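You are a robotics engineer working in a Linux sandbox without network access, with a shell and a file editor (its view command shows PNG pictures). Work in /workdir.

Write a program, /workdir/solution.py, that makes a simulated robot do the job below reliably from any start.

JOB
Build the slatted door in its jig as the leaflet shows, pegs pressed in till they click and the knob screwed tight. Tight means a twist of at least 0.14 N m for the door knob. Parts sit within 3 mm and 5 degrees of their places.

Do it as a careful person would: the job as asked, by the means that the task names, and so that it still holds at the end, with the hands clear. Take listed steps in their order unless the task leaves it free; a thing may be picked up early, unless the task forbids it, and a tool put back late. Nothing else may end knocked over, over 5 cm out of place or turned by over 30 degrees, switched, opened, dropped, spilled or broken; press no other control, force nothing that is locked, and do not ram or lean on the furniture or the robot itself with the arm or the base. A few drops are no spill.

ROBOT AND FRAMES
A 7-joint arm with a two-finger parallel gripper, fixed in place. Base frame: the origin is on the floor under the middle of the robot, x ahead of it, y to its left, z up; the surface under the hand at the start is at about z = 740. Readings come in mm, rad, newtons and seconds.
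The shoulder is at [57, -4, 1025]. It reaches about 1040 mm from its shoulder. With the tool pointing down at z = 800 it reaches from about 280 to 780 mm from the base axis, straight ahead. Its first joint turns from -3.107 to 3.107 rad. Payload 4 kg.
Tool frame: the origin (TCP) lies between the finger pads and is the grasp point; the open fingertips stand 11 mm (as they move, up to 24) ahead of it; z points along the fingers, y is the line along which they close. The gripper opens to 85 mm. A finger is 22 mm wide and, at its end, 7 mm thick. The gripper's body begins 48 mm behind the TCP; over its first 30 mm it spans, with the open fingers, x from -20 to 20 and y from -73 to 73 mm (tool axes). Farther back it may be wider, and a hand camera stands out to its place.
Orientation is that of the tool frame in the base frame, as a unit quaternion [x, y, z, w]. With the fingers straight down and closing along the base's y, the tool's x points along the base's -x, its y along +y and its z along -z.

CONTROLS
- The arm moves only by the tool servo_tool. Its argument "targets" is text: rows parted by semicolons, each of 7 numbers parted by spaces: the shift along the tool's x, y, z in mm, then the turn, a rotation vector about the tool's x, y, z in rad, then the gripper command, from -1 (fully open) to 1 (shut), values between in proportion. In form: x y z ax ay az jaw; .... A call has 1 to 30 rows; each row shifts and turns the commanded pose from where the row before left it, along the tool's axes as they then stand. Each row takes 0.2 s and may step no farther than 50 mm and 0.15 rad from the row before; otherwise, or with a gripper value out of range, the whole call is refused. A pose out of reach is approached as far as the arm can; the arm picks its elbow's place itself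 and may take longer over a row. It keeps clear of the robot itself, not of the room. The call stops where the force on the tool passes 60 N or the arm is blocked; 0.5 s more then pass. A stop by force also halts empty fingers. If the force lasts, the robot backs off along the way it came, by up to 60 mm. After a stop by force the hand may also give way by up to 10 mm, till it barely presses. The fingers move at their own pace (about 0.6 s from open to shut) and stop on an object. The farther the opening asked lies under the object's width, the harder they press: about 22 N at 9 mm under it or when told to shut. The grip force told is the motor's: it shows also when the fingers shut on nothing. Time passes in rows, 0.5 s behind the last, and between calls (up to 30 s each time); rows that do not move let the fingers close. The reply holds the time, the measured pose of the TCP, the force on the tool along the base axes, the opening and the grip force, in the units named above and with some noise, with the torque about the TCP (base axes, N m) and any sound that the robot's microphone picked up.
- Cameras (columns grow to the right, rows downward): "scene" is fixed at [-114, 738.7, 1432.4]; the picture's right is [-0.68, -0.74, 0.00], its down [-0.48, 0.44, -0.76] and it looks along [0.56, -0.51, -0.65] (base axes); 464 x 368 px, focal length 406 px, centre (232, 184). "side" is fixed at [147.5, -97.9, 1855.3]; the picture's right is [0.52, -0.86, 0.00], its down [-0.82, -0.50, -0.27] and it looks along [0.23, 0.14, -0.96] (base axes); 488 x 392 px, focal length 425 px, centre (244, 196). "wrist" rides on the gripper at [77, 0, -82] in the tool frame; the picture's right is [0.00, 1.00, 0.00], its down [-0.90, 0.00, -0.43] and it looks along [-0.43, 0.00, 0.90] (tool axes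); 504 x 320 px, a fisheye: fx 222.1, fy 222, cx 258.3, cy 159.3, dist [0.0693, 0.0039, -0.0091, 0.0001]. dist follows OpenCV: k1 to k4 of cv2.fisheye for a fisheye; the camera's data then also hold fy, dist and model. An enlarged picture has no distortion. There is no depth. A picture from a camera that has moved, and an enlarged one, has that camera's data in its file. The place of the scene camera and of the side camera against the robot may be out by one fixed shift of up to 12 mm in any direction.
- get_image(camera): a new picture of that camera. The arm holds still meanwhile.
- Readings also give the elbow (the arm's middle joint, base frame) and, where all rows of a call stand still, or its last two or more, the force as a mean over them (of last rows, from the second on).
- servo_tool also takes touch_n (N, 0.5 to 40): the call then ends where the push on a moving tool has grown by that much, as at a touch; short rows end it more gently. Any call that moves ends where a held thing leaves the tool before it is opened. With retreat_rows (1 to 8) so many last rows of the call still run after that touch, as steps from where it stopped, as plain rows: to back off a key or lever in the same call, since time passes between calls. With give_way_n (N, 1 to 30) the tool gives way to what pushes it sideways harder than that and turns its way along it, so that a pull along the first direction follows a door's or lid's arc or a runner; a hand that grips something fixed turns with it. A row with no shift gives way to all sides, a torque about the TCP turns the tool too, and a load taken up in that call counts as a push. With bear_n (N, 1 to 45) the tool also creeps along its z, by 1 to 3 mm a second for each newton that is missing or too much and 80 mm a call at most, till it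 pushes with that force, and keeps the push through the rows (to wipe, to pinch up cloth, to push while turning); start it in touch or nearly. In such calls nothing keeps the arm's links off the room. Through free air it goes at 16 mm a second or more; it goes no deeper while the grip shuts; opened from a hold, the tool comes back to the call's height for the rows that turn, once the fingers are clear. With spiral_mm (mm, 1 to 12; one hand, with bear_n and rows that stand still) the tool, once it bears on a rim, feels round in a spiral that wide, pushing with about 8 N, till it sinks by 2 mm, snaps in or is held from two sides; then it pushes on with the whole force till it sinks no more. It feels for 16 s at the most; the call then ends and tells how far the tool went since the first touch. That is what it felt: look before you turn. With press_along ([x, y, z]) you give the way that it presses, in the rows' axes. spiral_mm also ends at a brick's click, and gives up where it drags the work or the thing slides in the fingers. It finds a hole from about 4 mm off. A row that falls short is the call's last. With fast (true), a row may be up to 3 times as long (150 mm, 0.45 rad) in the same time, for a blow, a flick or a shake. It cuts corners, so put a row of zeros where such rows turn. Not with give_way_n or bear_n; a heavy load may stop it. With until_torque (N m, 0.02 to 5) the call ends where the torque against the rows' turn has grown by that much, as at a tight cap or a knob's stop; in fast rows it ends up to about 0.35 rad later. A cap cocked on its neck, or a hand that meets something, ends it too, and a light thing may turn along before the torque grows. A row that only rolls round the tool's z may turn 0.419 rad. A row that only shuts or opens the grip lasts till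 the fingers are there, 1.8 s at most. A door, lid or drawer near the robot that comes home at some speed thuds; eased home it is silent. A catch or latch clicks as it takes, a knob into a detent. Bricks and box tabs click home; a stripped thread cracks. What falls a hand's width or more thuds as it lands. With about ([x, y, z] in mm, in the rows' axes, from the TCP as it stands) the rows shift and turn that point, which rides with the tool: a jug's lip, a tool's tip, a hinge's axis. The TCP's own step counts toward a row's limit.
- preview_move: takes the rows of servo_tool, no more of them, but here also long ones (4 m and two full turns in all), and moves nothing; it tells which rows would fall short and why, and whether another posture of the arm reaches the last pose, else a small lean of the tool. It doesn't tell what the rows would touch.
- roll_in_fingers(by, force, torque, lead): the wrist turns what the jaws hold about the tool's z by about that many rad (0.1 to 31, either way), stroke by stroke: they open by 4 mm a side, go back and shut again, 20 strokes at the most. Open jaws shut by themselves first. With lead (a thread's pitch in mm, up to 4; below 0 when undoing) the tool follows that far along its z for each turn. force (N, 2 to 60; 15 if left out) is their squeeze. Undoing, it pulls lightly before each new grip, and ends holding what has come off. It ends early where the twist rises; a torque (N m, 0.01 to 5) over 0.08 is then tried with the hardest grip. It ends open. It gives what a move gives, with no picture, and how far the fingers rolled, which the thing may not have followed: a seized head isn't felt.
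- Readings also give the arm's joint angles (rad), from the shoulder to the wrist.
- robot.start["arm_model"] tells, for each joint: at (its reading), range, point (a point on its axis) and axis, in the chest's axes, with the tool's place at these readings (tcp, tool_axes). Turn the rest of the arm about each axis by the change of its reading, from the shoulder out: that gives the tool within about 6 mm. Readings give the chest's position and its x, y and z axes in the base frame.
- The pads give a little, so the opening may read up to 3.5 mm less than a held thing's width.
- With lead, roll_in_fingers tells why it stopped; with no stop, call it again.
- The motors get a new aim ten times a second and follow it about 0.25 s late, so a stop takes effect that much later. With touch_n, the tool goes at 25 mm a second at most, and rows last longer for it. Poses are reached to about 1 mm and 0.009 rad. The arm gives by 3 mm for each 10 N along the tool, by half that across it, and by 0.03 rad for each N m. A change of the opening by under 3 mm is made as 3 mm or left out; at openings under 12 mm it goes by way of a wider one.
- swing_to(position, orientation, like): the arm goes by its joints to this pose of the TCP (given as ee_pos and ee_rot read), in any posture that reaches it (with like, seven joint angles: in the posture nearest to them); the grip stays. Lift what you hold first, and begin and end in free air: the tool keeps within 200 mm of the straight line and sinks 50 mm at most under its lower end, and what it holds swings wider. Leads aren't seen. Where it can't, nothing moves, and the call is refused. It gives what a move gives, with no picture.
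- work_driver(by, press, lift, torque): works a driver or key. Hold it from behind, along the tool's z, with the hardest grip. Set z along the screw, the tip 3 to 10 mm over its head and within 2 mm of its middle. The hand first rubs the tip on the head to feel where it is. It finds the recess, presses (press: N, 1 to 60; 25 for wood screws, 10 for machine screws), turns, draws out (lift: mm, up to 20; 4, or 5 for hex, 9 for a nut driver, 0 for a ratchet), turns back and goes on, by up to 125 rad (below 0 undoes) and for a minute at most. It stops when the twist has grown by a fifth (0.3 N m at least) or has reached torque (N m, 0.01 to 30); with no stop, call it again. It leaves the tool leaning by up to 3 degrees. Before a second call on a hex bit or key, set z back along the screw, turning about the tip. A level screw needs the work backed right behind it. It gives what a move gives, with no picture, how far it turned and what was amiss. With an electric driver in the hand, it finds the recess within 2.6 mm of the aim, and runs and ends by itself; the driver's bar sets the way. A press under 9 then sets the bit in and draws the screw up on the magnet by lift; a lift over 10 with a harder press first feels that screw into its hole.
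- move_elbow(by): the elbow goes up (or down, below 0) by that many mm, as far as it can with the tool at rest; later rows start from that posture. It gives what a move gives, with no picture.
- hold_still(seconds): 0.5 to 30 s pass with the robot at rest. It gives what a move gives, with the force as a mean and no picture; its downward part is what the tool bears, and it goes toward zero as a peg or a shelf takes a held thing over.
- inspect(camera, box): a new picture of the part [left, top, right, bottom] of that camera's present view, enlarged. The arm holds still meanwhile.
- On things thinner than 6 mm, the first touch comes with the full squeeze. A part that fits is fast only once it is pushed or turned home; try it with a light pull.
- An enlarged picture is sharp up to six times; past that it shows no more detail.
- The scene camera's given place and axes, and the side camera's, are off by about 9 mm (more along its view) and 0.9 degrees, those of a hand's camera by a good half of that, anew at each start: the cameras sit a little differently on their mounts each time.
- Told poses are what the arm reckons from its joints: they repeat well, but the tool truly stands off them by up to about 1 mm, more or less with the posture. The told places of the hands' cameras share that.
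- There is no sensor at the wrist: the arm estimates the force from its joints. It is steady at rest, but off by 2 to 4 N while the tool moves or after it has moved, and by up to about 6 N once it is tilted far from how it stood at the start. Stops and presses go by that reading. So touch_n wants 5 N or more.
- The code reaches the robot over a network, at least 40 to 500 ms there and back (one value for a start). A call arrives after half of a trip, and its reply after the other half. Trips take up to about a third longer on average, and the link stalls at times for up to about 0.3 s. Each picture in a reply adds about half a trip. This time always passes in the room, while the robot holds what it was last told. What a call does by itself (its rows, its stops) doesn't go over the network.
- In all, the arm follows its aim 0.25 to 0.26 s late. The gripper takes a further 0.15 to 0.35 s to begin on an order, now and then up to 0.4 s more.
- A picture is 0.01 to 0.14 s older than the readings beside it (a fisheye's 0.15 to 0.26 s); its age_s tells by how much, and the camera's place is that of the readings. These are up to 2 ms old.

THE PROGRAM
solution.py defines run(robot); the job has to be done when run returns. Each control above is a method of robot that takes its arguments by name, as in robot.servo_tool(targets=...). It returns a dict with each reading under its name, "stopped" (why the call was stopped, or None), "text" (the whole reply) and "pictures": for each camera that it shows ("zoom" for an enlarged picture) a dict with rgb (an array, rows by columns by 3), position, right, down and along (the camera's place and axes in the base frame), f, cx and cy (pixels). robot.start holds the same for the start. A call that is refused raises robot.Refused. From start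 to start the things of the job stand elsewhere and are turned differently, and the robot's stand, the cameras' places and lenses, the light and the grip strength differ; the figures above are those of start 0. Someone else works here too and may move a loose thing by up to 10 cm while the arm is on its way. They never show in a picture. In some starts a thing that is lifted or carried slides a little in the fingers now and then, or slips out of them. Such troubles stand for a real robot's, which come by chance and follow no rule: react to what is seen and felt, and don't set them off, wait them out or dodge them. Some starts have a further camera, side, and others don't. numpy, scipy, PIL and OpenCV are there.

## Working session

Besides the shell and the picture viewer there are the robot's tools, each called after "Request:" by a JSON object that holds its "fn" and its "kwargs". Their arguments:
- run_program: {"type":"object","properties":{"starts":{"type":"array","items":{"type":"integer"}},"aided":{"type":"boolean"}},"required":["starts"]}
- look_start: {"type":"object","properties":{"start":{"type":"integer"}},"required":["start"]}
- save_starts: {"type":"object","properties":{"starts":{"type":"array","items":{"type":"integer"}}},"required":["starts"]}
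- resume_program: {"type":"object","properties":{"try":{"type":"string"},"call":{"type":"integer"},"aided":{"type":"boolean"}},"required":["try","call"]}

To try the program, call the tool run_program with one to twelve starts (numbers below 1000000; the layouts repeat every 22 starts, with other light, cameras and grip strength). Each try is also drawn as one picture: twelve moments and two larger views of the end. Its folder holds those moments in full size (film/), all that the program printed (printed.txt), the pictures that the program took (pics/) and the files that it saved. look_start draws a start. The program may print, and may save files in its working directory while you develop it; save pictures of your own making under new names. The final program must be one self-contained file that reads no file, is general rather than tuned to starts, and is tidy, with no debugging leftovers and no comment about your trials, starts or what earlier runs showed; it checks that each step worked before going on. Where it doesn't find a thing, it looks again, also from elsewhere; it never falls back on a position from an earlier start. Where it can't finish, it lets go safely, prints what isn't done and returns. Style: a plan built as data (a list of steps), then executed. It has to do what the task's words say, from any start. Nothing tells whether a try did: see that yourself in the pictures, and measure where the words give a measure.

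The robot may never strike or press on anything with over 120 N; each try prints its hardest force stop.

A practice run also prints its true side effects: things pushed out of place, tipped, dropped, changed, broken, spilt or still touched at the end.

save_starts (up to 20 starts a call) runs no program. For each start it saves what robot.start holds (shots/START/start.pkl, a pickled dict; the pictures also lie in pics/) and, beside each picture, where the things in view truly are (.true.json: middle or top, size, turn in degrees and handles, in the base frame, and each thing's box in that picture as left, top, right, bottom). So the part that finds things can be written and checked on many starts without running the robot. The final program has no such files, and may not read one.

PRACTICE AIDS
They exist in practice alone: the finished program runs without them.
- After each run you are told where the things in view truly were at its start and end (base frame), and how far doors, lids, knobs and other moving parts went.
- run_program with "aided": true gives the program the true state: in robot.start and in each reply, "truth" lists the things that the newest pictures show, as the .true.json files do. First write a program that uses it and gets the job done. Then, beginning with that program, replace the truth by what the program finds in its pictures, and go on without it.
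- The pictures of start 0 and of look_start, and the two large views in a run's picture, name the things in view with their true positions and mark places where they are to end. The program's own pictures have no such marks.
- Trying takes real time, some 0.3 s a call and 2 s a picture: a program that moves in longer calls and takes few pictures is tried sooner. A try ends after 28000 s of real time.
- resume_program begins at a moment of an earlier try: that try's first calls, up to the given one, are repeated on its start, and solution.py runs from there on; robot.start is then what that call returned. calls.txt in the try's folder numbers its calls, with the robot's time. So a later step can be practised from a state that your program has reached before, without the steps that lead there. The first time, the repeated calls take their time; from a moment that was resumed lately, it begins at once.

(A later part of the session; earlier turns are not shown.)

```bash
cd /workdir; ls; ls dev dev/src; wc -l dev/src/*.py; cat dev/build.sh
```

```text
__pycache__
dev
pics
runs
shots
solution.py
start0
v
dev:
build.sh
cal0.npy
cal0.py
core.py
dd.py
debug_tail.py
dims.py
fall0.pkl
fall1.pkl
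lib0.py
m.py
mont.py
old_g_job.py
ortho.py
p1.py
p2.py
p3.py
p4.py
p5.py
p6.py
p7.py
q1.py
q10.py
q2.py
q3.py
q4.py
q5.py
q6.py
q7.py
q8.py
q9.py
s0.pkl
src
src_018
t1.py
t2.py
t3.py
t4.py
t_drop.py
t_knob.py
t_land.py
t_run.py
t_survey.py
t_wind.py
u1.py
u2.py
u3.py
u4.py
u5.py
u6.py
u7.py
u8.py
u9.py
w1.py
w2.py
w3.py
w4.py
w5.py
w6.py
w7.py
w8.py
x_base.py

dev/src:
a_geom.py
b_shapes.py
c_vision.py
d_find.py
e_arm.py
f_bench.py
g_grips.py
h_job.py
   91 dev/src/a_geom.py
  193 dev/src/b_shapes.py
  179 dev/src/c_vision.py
  216 dev/src/d_find.py
  193 dev/src/e_arm.py
  284 dev/src/f_bench.py
  180 dev/src/g_grips.py
  407 dev/src/h_job.py
 1743 total
#!/bin/sh
# build.sh [extra files appended]
cd /workdir && cat dev/src/[a-z]_*.py "$@" > solution.py && python3 -m py_compile solution.py && wc -l solution.py
```

```bash
cd /workdir; cat dev/src/a_geom.py dev/src/b_shapes.py
```

```text
"""Builds the slatted door in its jig.

Every thing on the table has a model made of convex pieces.  The wrist camera is calibrated against
the fingers and the parts, and the models are fitted to the edges in its pictures.  The same models
tell which grips and ways are clear.  The job itself is the list PLAN near the end of this file.
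Lengths are in mm, angles in rad and forces in N.
"""
from collections import namedtuple
from functools import lru_cache
from itertools import product

import cv2
import numpy as np
from scipy.spatial import ConvexHull
from scipy.spatial.transform import Rotation

# ---------------------------------------------------------------- geometry

UP = np.array([0.0, 0.0, 1.0])
TABLE = 740.0
HALF_TURNS, ANY_TURN = (0, np.pi), np.arange(12) * np.pi / 6


def unit(v):
    return v / np.maximum(np.linalg.norm(v, axis=-1, keepdims=True), 1e-9)


def dot(a, b):
    return (a * b).sum(-1)


def wrap(angle):
    return (angle + np.pi) % (2 * np.pi) - np.pi


def frame(position=(0, 0, 0), axes=np.eye(3)):
    pose = np.eye(4)
    pose[:3, :3], pose[:3, 3] = axes, position
    return pose


def shift(x=0.0, y=0.0, z=0.0):
    return frame((x, y, z))


def turn(x=0.0, y=0.0, z=0.0):
    return frame(axes=Rotation.from_rotvec([x, y, z]).as_matrix())


def inverse(pose):
    return frame(-pose[:3, :3].T @ pose[:3, 3], pose[:3, :3].T)


def carry(pose, points):
    return np.asarray(points, float) @ pose[:3, :3].T + pose[:3, 3]


def to_pose(motion):
    return shift(*motion[:3]) @ turn(*motion[3:])


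def to_motion(pose):
    return np.r_[pose[:3, 3], Rotation.from_matrix(pose[:3, :3]).as_rotvec()]


def apart(a, b):
    """The distance and the angle between two poses."""
    motion = to_motion(inverse(a) @ b)
    return np.linalg.norm(motion[:3]), np.linalg.norm(motion[3:])


def alike(a, b, distance, angle):
    return bool(np.less(apart(a, b), (distance, angle)).all())


def between(a, b, share):
    return a @ to_pose(to_motion(inverse(a) @ b) * share)


def heading(pose):
    return np.arctan2(pose[1, 0], pose[0, 0])


def flat(x, y, z, yaw):
    return shift(x, y, z) @ turn(z=yaw)


def raised(pose, by):
    return shift(z=by) @ pose


# ---------------------------------------------------------------- models of the things

# Mixes of red, green and blue in which a thing is brighter than what lies around it.
PALE, BROWN, WALNUT, DARK = (0.5, 0.5, 0), (1.3, -0.9, 0), (1.2, -1.2, 0), (-0.35, -0.45, -0.2)
RUDDY, ANY_TONE = "the ratio of red to green", "any change of colour"


def box(xs, ys, zs):
    return np.array(list(product(xs, ys, zs)), float)


def lathe(profile, at=(0, 0, 0), sides=24):
    """A solid round the z axis, from pairs of height and radius."""
    angles = np.arange(sides) * 2 * np.pi / sides
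    return np.array([(r * np.cos(a), r * np.sin(a), z) for z, r in profile for a in angles]) + at


def dome(z, radius, height):
    return [(z + height * (1 - share ** 2), radius * share) for share in (1, 0.85, 0.68, 0.5, 0.3, 0.1)]


class Shape:
    """Convex pieces, with samples along their edges; plain pieces only hide and obstruct."""

    def __init__(self, pieces, plain=(), holes=(), tone=PALE, spacing=3.0, rest=np.eye(4)):
        self.pieces, self.plain, self.holes, self.tone, self.rest = pieces, plain, holes, tone, rest
        hulls = [ConvexHull(piece) for piece in (*pieces, *plain)]
        planes = [np.unique(hull.equations.round(5), axis=0) for hull in hulls]
        self.planes = np.vstack(planes)
        self.firsts = np.cumsum([0] + [len(p) for p in planes[:-1]])
        self.corners = np.vstack([hull.points[hull.vertices] for hull in hulls])
        self.low, self.high = self.corners.min(0), self.corners.max(0)
        self.middle, self.radius = (self.low + self.high) / 2, np.linalg.norm(self.high - self.low) / 2
        edges = [self.open_edges(hull, spacing) for hull in hulls]
        outline, _, first, second = np.vstack(edges).transpose(1, 0, 2)
        cell = np.where(np.linalg.norm(outline, axis=1, keepdims=True) < 60, 4, 12)
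        sparse = np.unique(np.c_[outline // cell, cell], axis=0, return_index=True)[1]
        self.outline, self.core = outline[sparse], (outline - 3 * unit(first + second))[sparse]
        self.edges = np.vstack(edges[:len(pieces)] + [self.rim(*hole) for hole in holes])

    def open_edges(self, hull, spacing):
        """Rows of point, direction and the two face normals, where no other piece covers the edge."""
        rows = []
        for i, k in product(range(len(hull.simplices)), range(3)):
            j = hull.neighbors[i, k]
            first, second = hull.equations[[i, j], :3]
            if j > i and first @ second < 0.9999:
                a, b = hull.points[np.delete(hull.simplices[i], k)]
                count = max(1, round(np.linalg.norm(b - a) / spacing))
                rows += [(a + (b - a) * (n + 0.5) / count, unit(b - a), first, second) for n in range(count)]
        rows = np.array(rows)
        points, _, first, second = rows.transpose(1, 0, 2)
        for face, other in ((first, second), (second, first)):
            rows[self.gap(points + 0.1 * face - 0.2 * self.outward(face, other)) < 0, 1] = 0
        return rows[rows[:, 1].any(1)]

    @staticmethod
    def rim(x, y, z, radius):
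        """The edge between a hole's chamfer and its bore."""
        angles = np.arange(20) * np.pi / 10
        out = np.c_[np.cos(angles), np.sin(angles), 0 * angles]
        return np.stack([(x, y, z - 1.2) + radius * out, np.cross(UP, out), unit(UP - 0.5 * out), -out], 1)

    @staticmethod
    def outward(face, other):
        """The direction in a face that leads out over its edge with the other face."""
        return unit(other - dot(face, other)[:, None] * face)

    def gap(self, points):
        """How far the points lie outside the shape, at the least."""
        heights = points @ self.planes[:, :3].T + self.planes[:, 3]
        return np.maximum.reduceat(heights, self.firsts, axis=-1).min(-1)

    def hides(self, eye, points):
        start = self.planes[:, :3] @ eye + self.planes[:, 3]
        rise = (points - eye) @ self.planes[:, :3].T + 1e-9
        meet = -start / rise
        enter = np.maximum.reduceat(np.where(rise < 0, meet, 0), self.firsts, axis=1)
        leave = np.minimum.reduceat(np.where(rise > 0, meet, 1), self.firsts, axis=1)
        return ((enter > 0) & (enter < np.minimum(leave, 1))).any(1)


# The door's frame has x along the stiles, y from the knob side to the hinge side and z up from the jig's floor.
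THICKNESS = 30.0
STILE_Y, NARROW_X, WIDE_X = 87.0, -121.0, 116.0
MIDDLE_X, SLAT_PITCH, SLAT_Z, SLANT = -5.0, 26.15, 17.5, np.radians(50)
PIN_X, PIN_Y, STUD_Y = 66.0, 10.0, -12.0
JIG_FLOOR, FENCE, RACK_FLOOR = 12.0, 10.0, 8.0
PEG_TOP = 6.6


def stile_shape(side):
    """A stile with its grooves toward side * y."""
    def groove(k, z):
        return MIDDLE_X + k * SLAT_PITCH + (z - SLAT_Z) / np.tan(SLANT)

    half = 3.5 / np.sin(SLANT)
    teeth = [np.array([(x, side * y, z) for y in (14, 22) for z in (7, THICKNESS)
                       for x in (groove(k, z) + half if k > -4 else -101, groove(k + 1, z) - half if k < 3 else 91)])
             for k in range(-4, 4)]
    body = [box((-101, 91), (-22 * side, 14 * side), (7, THICKNESS)), box((-101, 91), (-22, 22), (0, 7)),
            box((-141, -101), (-22, 22), (0, 15)), box((91, 141), (-22, 22), (0, 15))]
    metal = [lathe(((30, 2.6), (39, 2.6)), (MIDDLE_X + x, side * PIN_Y, 0), 6) for x in (-PIN_X, PIN_X)]
    if side > 0:
        metal.append(lathe(((30, 3.2), (41, 3.2)), (MIDDLE_X, STUD_Y, 0), 6))
    else:
        metal += [box(xs, (22, 28), (14, 31.5)) for xs in ((-85, -45), (44, 84))]
    return Shape(body + teeth, metal, [(x, 0, 15, 5.2) for x in (NARROW_X, WIDE_X)])


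def rail_shape(width):
    ys = (-width / 2, width / 2)
    return Shape([box((-109, 109), ys, (15, THICKNESS)), box((-64.7, 64.7), ys, (0, 15))],
                 holes=[(x, 0, THICKNESS, 5.2) for x in (-STILE_Y, STILE_Y)])


def jig_shape():
    fences = [box((142 * s, 158.4 * s), (-130, 130), (0, FENCE)) for s in (-1, 1)]
    fences += [box((-142, 142), (110 * s, 130 * s), (0, FENCE)) for s in (-1, 1)]
    board, panel = box((-158.4, 158.4), (-130, 130), (-JIG_FLOOR, 0)), box((-99.5, 89.5), (-63.5, 63.5), (0, 4))
    return Shape(fences, [board, panel], tone=BROWN, spacing=4.0, rest=shift(z=JIG_FLOOR))


def joined(places):
    """One shape from several, each at its place."""
    return Shape([carry(pose, piece) for shape, pose in places.items() for piece in shape.pieces],
                 [carry(pose, piece) for shape, pose in places.items() for piece in shape.plain])


@lru_cache(maxsize=None)
def hand_shape(opening):
    """The gripper in the tool's frame, its bulky parts with a margin; the pads' facings are matched."""
    inner, tip = opening / 2, tip_length(opening)
    outline = ((11, 37.5), (11, 6), (10.2, 3.4), (8.2, 1.2), (5.5, 0.5))
    facings, links = [], []
    for s in (-1, 1):
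        facings.append(np.vstack([box((-x, x), (s * inner, s * (inner + 1.4)), (tip - back,)) for x, back in outline]))
        links.append(np.vstack([box((-x, x), (s * (inner + 1.6), s * (inner + 7)), (tip - back,)) for x, back in outline]))
        links.append(np.vstack([box((-7.5, 7.5), (s * (inner + 7), s * (inner + out)), (tip - back,))
                                for back, out in ((6, 9), (10, 13), (34, 15))]))
        links.append(np.vstack([box((-14, 14), (s * (inner + 5), s * (inner + 20)), (tip - 34,)),
                                box((-19.5, 19.5), (s * (inner + 1), s * (inner + 34)), (tip - 48,)),
                                box((-19.5, 19.5), (s * 10, s * max(66, inner + 31)), (-60, -85))]))
    palm = [box((-20, 20), (-40, 40), (-48, -80)), lathe(((-68, 42), (-150, 46)), sides=12)]
    wrist = lathe(((-150, 52), (-360, 56)), sides=12)
    fittings = [carry(shift(83, 0, -94) @ turn(y=-0.44), box(*[(-19, 19)] * 3)), box((35, 80), (-14, 14), (-98, -138)),
                box((35, 84), (-52, 52), (-138, -188)), box((-62, -35), (-26, 26), (-112, -160))]
    return Shape(facings, links + palm + [wrist] + fittings, tone=DARK, spacing=1.5)


def tip_length(opening):
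    """How far the fingertips stand ahead of the tool's origin."""
    return np.sqrt(57.5 ** 2 - (opening / 2 - 5.6) ** 2) - 33.0


KNOB_STILE, HINGE_STILE = stile_shape(1), stile_shape(-1)
NARROW_RAIL, WIDE_RAIL = rail_shape(40), rail_shape(50)
SLAT = Shape([box((-72.5, 72.5), (-3, 3), (-14, 14))], spacing=2.0, rest=shift(z=RACK_FLOOR + 14))
STRIP = Shape([box((-95, 95), (-12, 12), (0, 10))], holes=[(x, 0, 10, 2.8) for x in (-PIN_X, PIN_X)])
# A peg's origin is the middle of its head's round wall, and its z runs from the tip to the head.
PEG = Shape([lathe(((-4, 8.8), (4, 8.8), (PEG_TOP, 5.7))), lathe(((-29.6, 3), (-26.3, 5), (-4, 5)))],
            tone=WALNUT, spacing=1.5, rest=shift(z=9.35) @ turn(y=np.radians(-80.3)))
KNOB = Shape([lathe(((0, 9), (16, 9))), lathe([(16, 15), *dome(25, 15, 3.5)])], tone=WALNUT, spacing=1.5)
BLOCK = Shape([box((-46.5, 46.5), (-41, 41), (0, 20))], holes=[(x, y, 20, 5.2) for x in (-24, 24) for y in (-22, 22)])
RACK = Shape([box((-122, 122), (-41, 41), (0, 18))], tone=BROWN)
LEAFLET = Shape([np.array([(x, y, z) for x in (-211, 211) for y, z in ((0, 0), (151, 260), (195, 0))])], spacing=8.0)
JIG = jig_shape()
FRAME_PLACES = {KNOB_STILE: shift(y=-STILE_Y), HINGE_STILE: shift(y=STILE_Y),
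                NARROW_RAIL: flat(NARROW_X, 0, 0, np.pi / 2), WIDE_RAIL: flat(WIDE_X, 0, 0, -np.pi / 2)}
FRAME = joined(FRAME_PLACES)


class Body:
    """A thing and its pose; while it is held, that is its pose in the tool's frame."""

    def __init__(self, shape, pose, play=(20, 20, 0.5, 0.002, 0.002, 0.2), held=False):
        self.shape, self.pose, self.tone = shape, pose, shape.tone
        self.play, self.held, self.built, self.fallen, self.width = play, held, False, False, None

    def at(self, tool):
        return tool @ self.pose if self.held else self.pose

    def double(self):
        """A like body, to try a fit on."""
        other = Body(self.shape, self.pose, self.play)
        other.tone = self.tone
        return other

    @property
    def centre(self):
        return carry(self.pose, self.shape.middle)
```

```bash
cd /workdir; cat dev/src/c_vision.py
```

```text
# ---------------------------------------------------------------- fitting models to pictures

Samples = namedtuple("Samples", "points along outward weight")


class Lens:
    """Where the wrist camera sits on the tool."""

    def __init__(self, mount):
        self.mount = mount


class View:
    """An undistorted picture of the wrist camera, with the tool's pose and the hand that it shows."""

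    def __init__(self, picture, tool, hand, lens):
        self.told, self.tool, self.hand, self.lens = tool, tool, hand, lens
        self.focal, self.centre = picture["f"], np.array([picture["cx"], picture["cy"]]) - 0.5
        self.rgb = np.asarray(picture["rgb"], np.float32)
        self.size = np.array(self.rgb.shape[1::-1])
        self.slopes = {}

    @property
    def camera(self):
        return self.tool @ self.lens.mount

    def pixels(self, points):
        seen = carry(inverse(self.camera), points)
        return seen[..., :2] / np.maximum(seen[..., 2:], 1.0) * self.focal + self.centre

    def inside(self, pixels):
        return ((pixels > 3) & (pixels < self.size - 4)).all(-1)

    def on_level(self, pixels, z):
        """Where the rays through the pixels meet the level z."""
        rays = np.c_[(pixels - self.centre) / self.focal, np.ones(len(pixels))] @ self.camera[:3, :3].T
        return self.camera[:3, 3] + rays * (z - self.camera[2, 3]) / np.minimum(rays[:, 2:], -1e-3)

    def toned(self, tone):
        if tone == RUDDY:
            ratio = np.log(cv2.GaussianBlur(self.rgb, (0, 0), 0.7) + 4) @ np.float32((1, -1, 0))
            return np.interp(ratio, (-0.3, 0.25, 0.6), (-60, 0, 90)).astype(np.float32)
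        return self.rgb @ np.float32(tone)

    def fall(self, tone, blur, pixels, normals):
        """How steeply the picture darkens along the normals, less what it changes across them."""
        if tone == ANY_TONE:
            return np.max([self.fall(mix, blur, pixels, way * normals) for mix in (WALNUT, DARK) for way in (-1, 1)], 0)
        if (tone, blur) not in self.slopes:
            smooth = cv2.GaussianBlur(self.toned(tone), (0, 0), blur)
            self.slopes[tone, blur] = np.dstack([cv2.Scharr(smooth, -1, *d) for d in ((1, 0), (0, 1))]) / 32
        slope = cv2.remap(self.slopes[tone, blur], pixels.astype(np.float32), None, cv2.INTER_LINEAR)
        return -dot(slope, normals) - 0.7 * abs(slope[..., 0] * normals[..., 1] - slope[..., 1] * normals[..., 0])

    def edges(self, pose, samples):
        """For each sample: its place, the edge's normal in space and in the picture, and pixels to the mm."""
        points = carry(pose, samples.points)
        camera = self.camera
        rays = points - camera[:3, 3]
        across = unit(np.cross(rays, samples.along @ pose[:3, :3].T))
        across *= np.sign(dot(across, samples.outward @ pose[:3, :3].T))[..., None]
        normals = across @ camera[:3, :2]
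        scale = self.focal / np.maximum(rays @ camera[:3, 2] * np.linalg.norm(normals, axis=-1), 1.0)
        return points, across, unit(normals), scale

    def visible(self, body, others):
        """The samples of the body's edges that this picture should show."""
        pose, eye = body.at(self.tool), self.camera[:3, 3]
        points, along, first, second = body.shape.edges.transpose(1, 0, 2)
        up, world = pose[2, :3], carry(pose, points)
        back = unit(carry(inverse(pose), eye) - points)
        front = np.array([dot(first, back), dot(second, back)]) > 0
        swap = np.where(front.all(0), (second - first) @ up > 0, front[1])[:, None]
        face, other = np.where(swap, second, first), np.where(swap, first, second)
        crease = front.all(0) & ((face - other) @ up > 0.6) & (body.tone == PALE)
        keep = (crease | (front[0] != front[1])) & self.inside(self.pixels(world))
        keep &= (dot(face, back) > 0.15) | (dot(face, other) > 0.6)
        keep &= abs(dot(along, back)) < 0.97
        if not body.held:
            keep &= (world[:, 2] > carry(pose, body.shape.corners)[:, 2].min() + 2.5) | (face @ up > 0.4)
        outward = Shape.outward(face, other)
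        outward = np.where((dot(face, other) > 0.6)[:, None], face, outward)
        probes = carry(pose, points + 1.6 * face + 0.3 * outward)
        for thing in {body, self.hand, *others}:
            local = inverse(thing.at(self.tool))
            near = keep & self.passes(eye, probes, carry(thing.at(self.tool), thing.shape.middle), thing.shape.radius)
            keep[near] = ~thing.shape.hides(carry(local, eye), carry(local, probes[near]))
        if body.shape.tone == WALNUT:
            beyond = (points + 0.5 * outward - 60 * back)[keep]
            keep[keep] = ~body.shape.hides(carry(inverse(pose), eye), beyond)
        weight = np.where(crease, 0.5, 1.0) * np.where((face @ up > 0.5) | (body.tone != PALE), 1.0, 0.5)
        return Samples(points[keep], along[keep], outward[keep], weight[keep])

    @staticmethod
    def passes(eye, points, middle, radius):
        return np.linalg.norm(np.cross(unit(points - eye), middle - eye), axis=1) < radius

    def match(self, body, samples, reach):
        """How many mm outside each sample the picture's edge lies, and how clear that edge is (0 to 1)."""
        points, _, normals, scale = self.edges(body.at(self.tool), samples)
        span = np.clip(reach * scale, 2.0, 45.0)[:, None]
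        steps = np.arange(-np.ceil(span.max()) - 1, np.ceil(span.max()) + 2)
        lines = self.pixels(points)[:, None] + steps[:, None] * normals[:, None]
        fall = self.fall(body.tone, 0.8 if body.tone == PALE else 1.2, lines, normals[:, None])
        before, here, after = fall[:, :-2], fall[:, 1:-1], fall[:, 2:]
        steps = steps[1:-1]
        merit = np.sqrt(here.clip(0)) * np.exp(-0.7 * (steps / span) ** 2)
        merit *= (here >= before) & (here > after) & (abs(steps) <= span)
        best = np.arange(len(points)), merit.argmax(1)
        fine = 0.5 * (after - before)[best] / np.maximum((2 * here - before - after)[best], 1e-6)
        clear = np.where(merit[best] > 0, (here[best] - 1.5) / 6, 0).clip(0, 1)
        return (steps[best[1]] + fine.clip(-0.5, 0.5)) / scale, clear

    def agreement(self, body, others, within=0.8):
        """The share of the body's visible edges that the picture bears out, and the number of samples."""
        samples = self.visible(body, others)
        if len(samples.points) < 8:
            return 0.0, 0
        offset, clear = self.match(body, samples, within * 1.5)
        _, _, normals, scale = self.edges(body.at(self.tool), samples)
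        good = (abs(offset) < np.maximum(within, 1.2 / scale)) * np.minimum(1, 2 * clear)
        sector = np.round(np.arctan2(*(normals @ self.bearing(body)).T) * 2 / np.pi) % 4
        weight = samples.weight / np.sqrt([(sector == s).sum() for s in sector])
        return good @ weight / weight.sum(), len(good)

    def bearing(self, body):
        """Axes in the picture along and across the body."""
        pose = body.at(self.tool)
        x, y = unit(np.diff(self.pixels(carry(pose, [(0, 0, 0), (1, 0, 0)])), axis=0))[0]
        return np.array([[x, -y], [y, x]])


def fit(views, bodies, others=(), reaches=(6, 3, 1.5, 0.8), calibrate=False):
    """Moves the bodies, each within its play, until their edges lie on those in the views.

    In each view the tool may stand a little off its told pose, and with calibrate the
    camera's place on the tool is found as well.
    """
    lens = views[0].lens
    plays = [body.play for body in bodies]
    plays += [(0.6,) * 3 + (0.0015,) * 3 for _ in views]
    plays += [(6.0,) * 3 + (0.015,) * 3 if calibrate else (1e-6,) * 6]
    stiffness = np.r_[np.ravel(plays), [0.3] * len(views)] ** -2.0
    moved = np.zeros(len(stiffness))
    biases = slice(6 * len(plays), None)
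    for view in views:
        view.tool = view.told
    for reach in reaches:
        pairs = [(v, b, view.visible(body, [*bodies, *others]))
                 for v, view in enumerate(views) for b, body in enumerate(bodies)]
        for _ in range(3):
            normal, pull = np.diag(stiffness), -stiffness * moved
            for v, b, samples in pairs:
                if len(samples.points) < 4:
                    continue
                view, body = views[v], bodies[b]
                pose = body.at(view.tool)
                offset, clear = view.match(body, samples, reach)
                points, across, _, scale = view.edges(pose, samples)
                offset -= moved[biases][v] / scale
                weight = clear * samples.weight / (1 + (offset / np.maximum(reach / 3, 0.7 / scale)) ** 2) ** 2
                weight /= (0.8 / scale) ** 2 + 0.3 ** 2
                pivot = frame(pose[:3, 3], view.tool[:3, :3] if body.held else np.eye(3))
                movers = [(b, pivot, 1), (len(bodies) + v, view.tool, body.held - 1), (len(plays) - 1, view.camera, -1)]
                rows = np.hstack([sign * np.c_[across @ axes[:3, :3], np.cross(points - axes[:3, 3], across) @ axes[:3, :3]]
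                                  for _, axes, sign in movers] + [1 / scale[:, None]])
                columns = [6 * m + i for m, _, _ in movers for i in range(6)] + [biases.start + v]
                normal[np.ix_(columns, columns)] += rows.T @ (rows * weight[:, None])
                pull[columns] += rows.T @ (weight * offset)
            step = np.linalg.solve(normal, pull)
            moved += step
            motions = step[:biases.start].reshape(-1, 6)
            for body, motion in zip(bodies, motions):
                body.pose = frame(body.pose[:3, 3] + motion[:3], turn(*motion[3:])[:3, :3] @ body.pose[:3, :3])
            for view, motion in zip(views, motions[len(bodies):]):
                view.tool = view.tool @ to_pose(motion)
            lens.mount = lens.mount @ to_pose(motions[-1])
```

```bash
cd /workdir; cat dev/src/d_find.py
```

```text
# ---------------------------------------------------------------- finding things anew

TUMBLED = (20, 20, 20, 0.4, 0.4, 0.4)


@lru_cache(maxsize=None)
def upper_samples(shape, roll, count=90):
    """Samples round the faces that look up when the shape is rolled so about its length."""
    up = turn(x=roll)[2, :3]
    points, along, first, second = shape.edges.transpose(1, 0, 2)
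    swap = ((second - first) @ up > 0)[:, None]
    face, other = np.where(swap, second, first), np.where(swap, first, second)
    keep = (face @ up > 0.4) & (other @ up < 0.3)
    lengthwise = abs(along[:, 0]) > 0.99
    for kind in (lengthwise, ~lengthwise):
        members = np.flatnonzero(keep & kind)
        keep[members] = np.arange(len(members)) % max(1, round(2 * len(members) / count)) == 0
    return Samples(points[keep], along[keep], Shape.outward(face, other)[keep], np.ones(keep.sum()))


@lru_cache(maxsize=None)
def long_edge(shape, roll, side):
    """The y and z of the rolled shape's long upper edge toward side * y."""
    samples = upper_samples(shape, roll)
    points, outward = carry(turn(x=roll), samples.points), carry(turn(x=roll), samples.outward)
    return points[np.argmax(side * points[:, 1] + 100 * side * outward[:, 1]), 1:]


def segments(view, tone):
    """The picture's straight edges, as pairs of pixels with the brighter side on their left."""
    grey = (view.toned(tone) + 60 * (tone != PALE)).clip(0, 255).astype(np.uint8)
    lines = cv2.createLineSegmentDetector().detect(grey)[0]
    return [] if lines is None else [line for line in lines.reshape(-1, 2, 2) if np.linalg.norm(line[1] - line[0]) >= 12]


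def on_line(views, shape, roll, side, a, b):
    """The pose, and its score, in which one long edge of the rolled shape runs through the points a and b."""
    length, span = shape.high[0] - shape.low[0], np.linalg.norm(b - a)
    if not 0.14 * length < span < length + 12 or np.hypot(*a[:2]) > 1150:
        return 0.0, None
    samples, along = upper_samples(shape, roll), side * (a - b) / span
    pose = flat(*(a + b) / 2, np.arctan2(along[1], along[0])) @ turn(y=-np.arcsin(along[2]))
    pose = pose @ shift(0, *-long_edge(shape, roll, side)) @ turn(x=roll)
    slides = np.arange(-8 - (length - span) / 2, 8 + (length - span) / 2, 2.5)
    score = 0.0
    for view in views:
        places, _, normals, _ = view.edges(pose, samples._replace(points=samples.points + slides[:, None, None] * (1, 0, 0)))
        pixels = view.pixels(places)
        seen = (view.fall(shape.tone, 1.5, pixels, normals) / 6).clip(-0.3, 1)
        score = score + np.where(view.inside(pixels), seen, 0.1).mean(1) / len(views)
    return score.max(), pose @ shift(slides[score.argmax()])


def leading(guesses, least, count):
    """The poses of the best guesses, without repeats."""
    poses = []
    for score, pose in sorted(guesses, key=lambda guess: -guess[0]):
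        if score > least and len(poses) < count and not any(alike(pose, other, 4, 0.1) for other in poses):
            poses.append(pose)
    return poses


def resting_bars(view, shape):
    """Poses in which the shape rests as usual, with a long upper edge on a straight edge of the picture."""
    guesses = [on_line([view], shape, 0.0, side, *view.on_level(line, TABLE + shape.rest[2, 3] + long_edge(shape, 0.0, side)[1]))
               for line, side in product(segments(view, shape.tone), (-1, 1))]
    return leading(guesses, 0.3, 24 if shape is SLAT else 6)


def strange_lines(views, known):
    """The ends of those straight edges over the table that the views agree on and that no known thing has."""
    heights, shares = TABLE + np.arange(1, 90, 1.5), np.linspace(0.05, 0.95, 12)[:, None]
    lines = []
    for view in views:
        for line in (line for line in segments(view, PALE) if np.linalg.norm(line[1] - line[0]) > 24):
            ends = np.array([view.on_level(line, z) for z in heights])
            a, b = (ends[index.ravel(), k] for k, index in enumerate(np.indices((len(heights),) * 2)))
            gentle = abs(unit(b - a)[:, 2]) < 0.65
            points = a[gentle, None] * (1 - shares) + b[gentle, None] * shares
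            score = 0.0
            for other in (other for other in views if other is not view):
                pixels = other.pixels(points)
                normals = unit(pixels[:, -1:] - pixels[:, :1])[..., ::-1] * (-1, 1)
                score = score + np.sqrt((other.fall(PALE, 1.2, pixels, normals) / 15).clip(0, 1)).mean(1) / (len(views) - 1)
            best = points[score.argmax()]
            gaps = [thing.shape.gap(carry(inverse(thing.pose), best)) for thing in known]
            if score.max() > 0.3 and (np.min([best[:, 2] - TABLE, *gaps], axis=0) > 2).mean() > 0.5:
                lines.append(best[[0, -1]])
    return lines


def fallen_bars(views, shape, known):
    """Poses in which the shape lies any way, with a long edge on a line that the views show."""
    rolls = np.arange(12 if shape in (SLAT, STRIP) else 24) * np.pi / 12
    guesses = [on_line(views, shape, roll, side, a, b) for a, b in strange_lines(views, known) for roll in rolls for side in (-1, 1)]
    return leading(guesses, 0.15, 30)


def resting_spots(view, shape, known):
    """Poses that rest the shape on a small walnut-coloured spot which no known thing accounts for."""
    red, green, _ = cv2.GaussianBlur(view.rgb, (0, 0), 1.0).transpose(2, 0, 1)
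    mask = ((red > 1.22 * green) & (red > green + 8)).astype(np.uint8)
    for body in known:
        corners = carry(body.at(view.tool), body.shape.corners)
        if (carry(inverse(view.camera), corners)[:, 2] > 10).all():
            cv2.fillConvexPoly(mask, cv2.convexHull(view.pixels(corners).astype(np.int32)), 0)
    mask = cv2.morphologyEx(mask, cv2.MORPH_OPEN, np.ones((3, 3), np.uint8))
    _, _, stats, middles = cv2.connectedComponentsWithStats(mask)
    middle = carry(shape.rest, shape.corners.mean(0) / 2 + shape.middle / 2)
    poses = []
    for area, place in zip(stats[1:, cv2.CC_STAT_AREA], view.on_level(middles[1:], TABLE + middle[2])):
        size = area * (carry(inverse(view.camera), place)[2] / view.focal) ** 2
        if 0.15 < size / shape.radius ** 2 < 3.5 and np.hypot(*place[:2]) < 1150:
            yaws = ANY_TURN if shape is PEG else [0]
            poses += [flat(*place[:2], TABLE, yaw) @ shift(-middle[0], -middle[1]) @ shape.rest for yaw in yaws]
    return poses


def fallen_spots(views, shape, known):
    """Poses that put the shape, turned any way, where all views show a walnut-coloured spot."""
    middle = views[0].on_level(views[0].size[None] / 2, TABLE)[0]
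    across = np.arange(-220, 221, 3.0)
    cells = np.stack(np.meshgrid(across, across, np.arange(6, 58, 3.0)), -1).reshape(len(across), -1, 3) + middle
    seen = []
    for view in views:
        walnut = view.toned(RUDDY)
        walnut = np.where(cv2.dilate(walnut, np.ones((5, 5))) < 89, walnut, 0).clip(0)
        spots = cv2.GaussianBlur(walnut, (0, 0), view.focal / 90) - cv2.GaussianBlur(walnut, (0, 0), view.focal / 24)
        seen.append(cv2.remap(spots, view.pixels(cells).astype(np.float32), None, cv2.INTER_LINEAR).ravel())
    seen = np.sort(seen, axis=0)
    score, cells = seen[0] + seen[1] + 0.2 * seen[-1], cells.reshape(-1, 3)
    cells, score = cells[score > 3], score[score > 3]
    for thing in known:
        score[thing.shape.gap(carry(inverse(thing.pose), cells)) < (5 if thing.shape.tone == WALNUT else 1)] = 0
    turns = [turn(z=yaw) @ turn(y=tilt) for yaw in ANY_TURN for tilt in (1.0, 1.4, 1.9)] + [np.eye(4), turn(y=np.pi)]
    guesses = []
    while len(guesses) < 6 * len(turns) and score.any():
        cell = cells[score.argmax()]
        score[np.linalg.norm(cells - cell, axis=1) < 22] = 0
        guesses += [settled(views, Body(shape, frame(cell) @ turned @ frame(-shape.middle))) for turned in turns]
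    return leading(guesses, 0.15, 30)


def settled(views, body):
    """The best score and pose of a small body, among shifts of up to 12 mm."""
    shifts = box(*[np.arange(-12, 13, 3)] * 2, np.arange(-9, 10, 4.5))
    total, count = np.zeros(len(shifts)), 0
    for view in views:
        samples = view.visible(body, ())
        if len(samples.points):
            places, _, normals, _ = view.edges(body.pose, samples)
            total += np.sqrt((view.fall(RUDDY, 2.0, view.pixels(places + shifts[:, None]), normals) / 8).clip(0, 1)).sum(1)
            count += len(places)
    total[shifts[:, 2] < TABLE - 3 - carry(body.pose, body.shape.corners)[:, 2].min()] = 0
    return total.max() / max(count, 100), frame(shifts[total.argmax()]) @ body.pose


def fully_seen(shape):
    """About how many samples a picture of the whole shape has at the least."""
    return 45 if shape.tone == WALNUT else min(0.25 * len(shape.edges), 150)


def standing(views, body, others, within):
    """How well the views bear out the whole body, from 0 to 1."""
    shares, counts = np.array([view.agreement(body, others, within) for view in views]).T
    return shares @ counts / max(counts.sum(), 1) * min(1.0, counts.max() / fully_seen(body.shape)) ** 0.5


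def overlap(a, b):
    """Whether two bodies reach into each other, other than a slat into its slot or a peg into a hole."""
    shapes = {a.shape, b.shape}
    slotted = shapes == {SLAT, RACK} or len(shapes) == 2 and any(p.shape is PEG and p.pose[2, 2] > 0.9 for p in (a, b))
    if slotted or np.linalg.norm(a.centre - b.centre) > a.shape.radius + b.shape.radius:
        return False
    return any((q.shape.gap(carry(inverse(q.pose) @ p.pose, p.shape.core)) < -0.5).any() for p, q in ((a, b), (b, a)))


def find(views, wanted, known, within=1.0, least=0.6):
    """New bodies for the wanted shapes (a list, with repeats) where they rest as usual, best matches first."""
    rated = []
    for shape, view in product(dict.fromkeys(wanted), views):
        spots = shape.tone == WALNUT
        for pose in resting_spots(view, shape, known) if spots else resting_bars(view, shape):
            body = Body(shape, pose)
            if any(other.shape is not RACK and other.shape.gap(carry(inverse(other.pose), body.centre)) < 0 for other in known):
                continue
            fit([view], [body], known, (5, 2.5) if spots else (4,))
            tried = any(other.shape is shape and alike(other.pose, body.pose, 2, 0.1) for _, other in rated)
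            if not tried and view.agreement(body, known, 1.5 * within)[0] > least - 0.1:
                fit(views, [body], known, (3 * within, 1.5 * within))
                rated.append((standing(views, body, known, within), body))
    found, wanted = [], list(wanted)
    for score, body in sorted(rated, key=lambda pair: -pair[0]):
        if score > least and body.shape in wanted and not any(overlap(body, other) for other in known + found):
            log("found", NAMES[body.shape], "%.2f" % score, pp(body.pose))
            found.append(body)
            wanted.remove(body.shape)
    return found


def find_fallen(views, shape, known):
    """Bodies of the shape that lie any way, from views far apart, with their scores."""
    rated, tones = [], (RUDDY, ANY_TONE) if shape.tone == WALNUT else (PALE, PALE)
    for pose in (fallen_spots if shape.tone == WALNUT else fallen_bars)(views, shape, known):
        body, score = Body(shape, pose, TUMBLED), 0.0
        for body.tone in tones:
            fit(views, [body], known, (3, 1.5, 1) if score else (6, 3, 2))
            score += standing(views, body, known, 0.8 if score else 1.5) / 2
            if score < 0.2 or any(alike(other.pose, body.pose, 1, 0.05) for _, other in rated):
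                break
        else:
            sunk = carry(body.pose, shape.corners)[:, 2].min() < TABLE - 4 or any(overlap(body, other) for other in known)
            rated.append((score - 0.22 * sunk, body))
    return sorted(rated, key=lambda pair: -pair[0])
```

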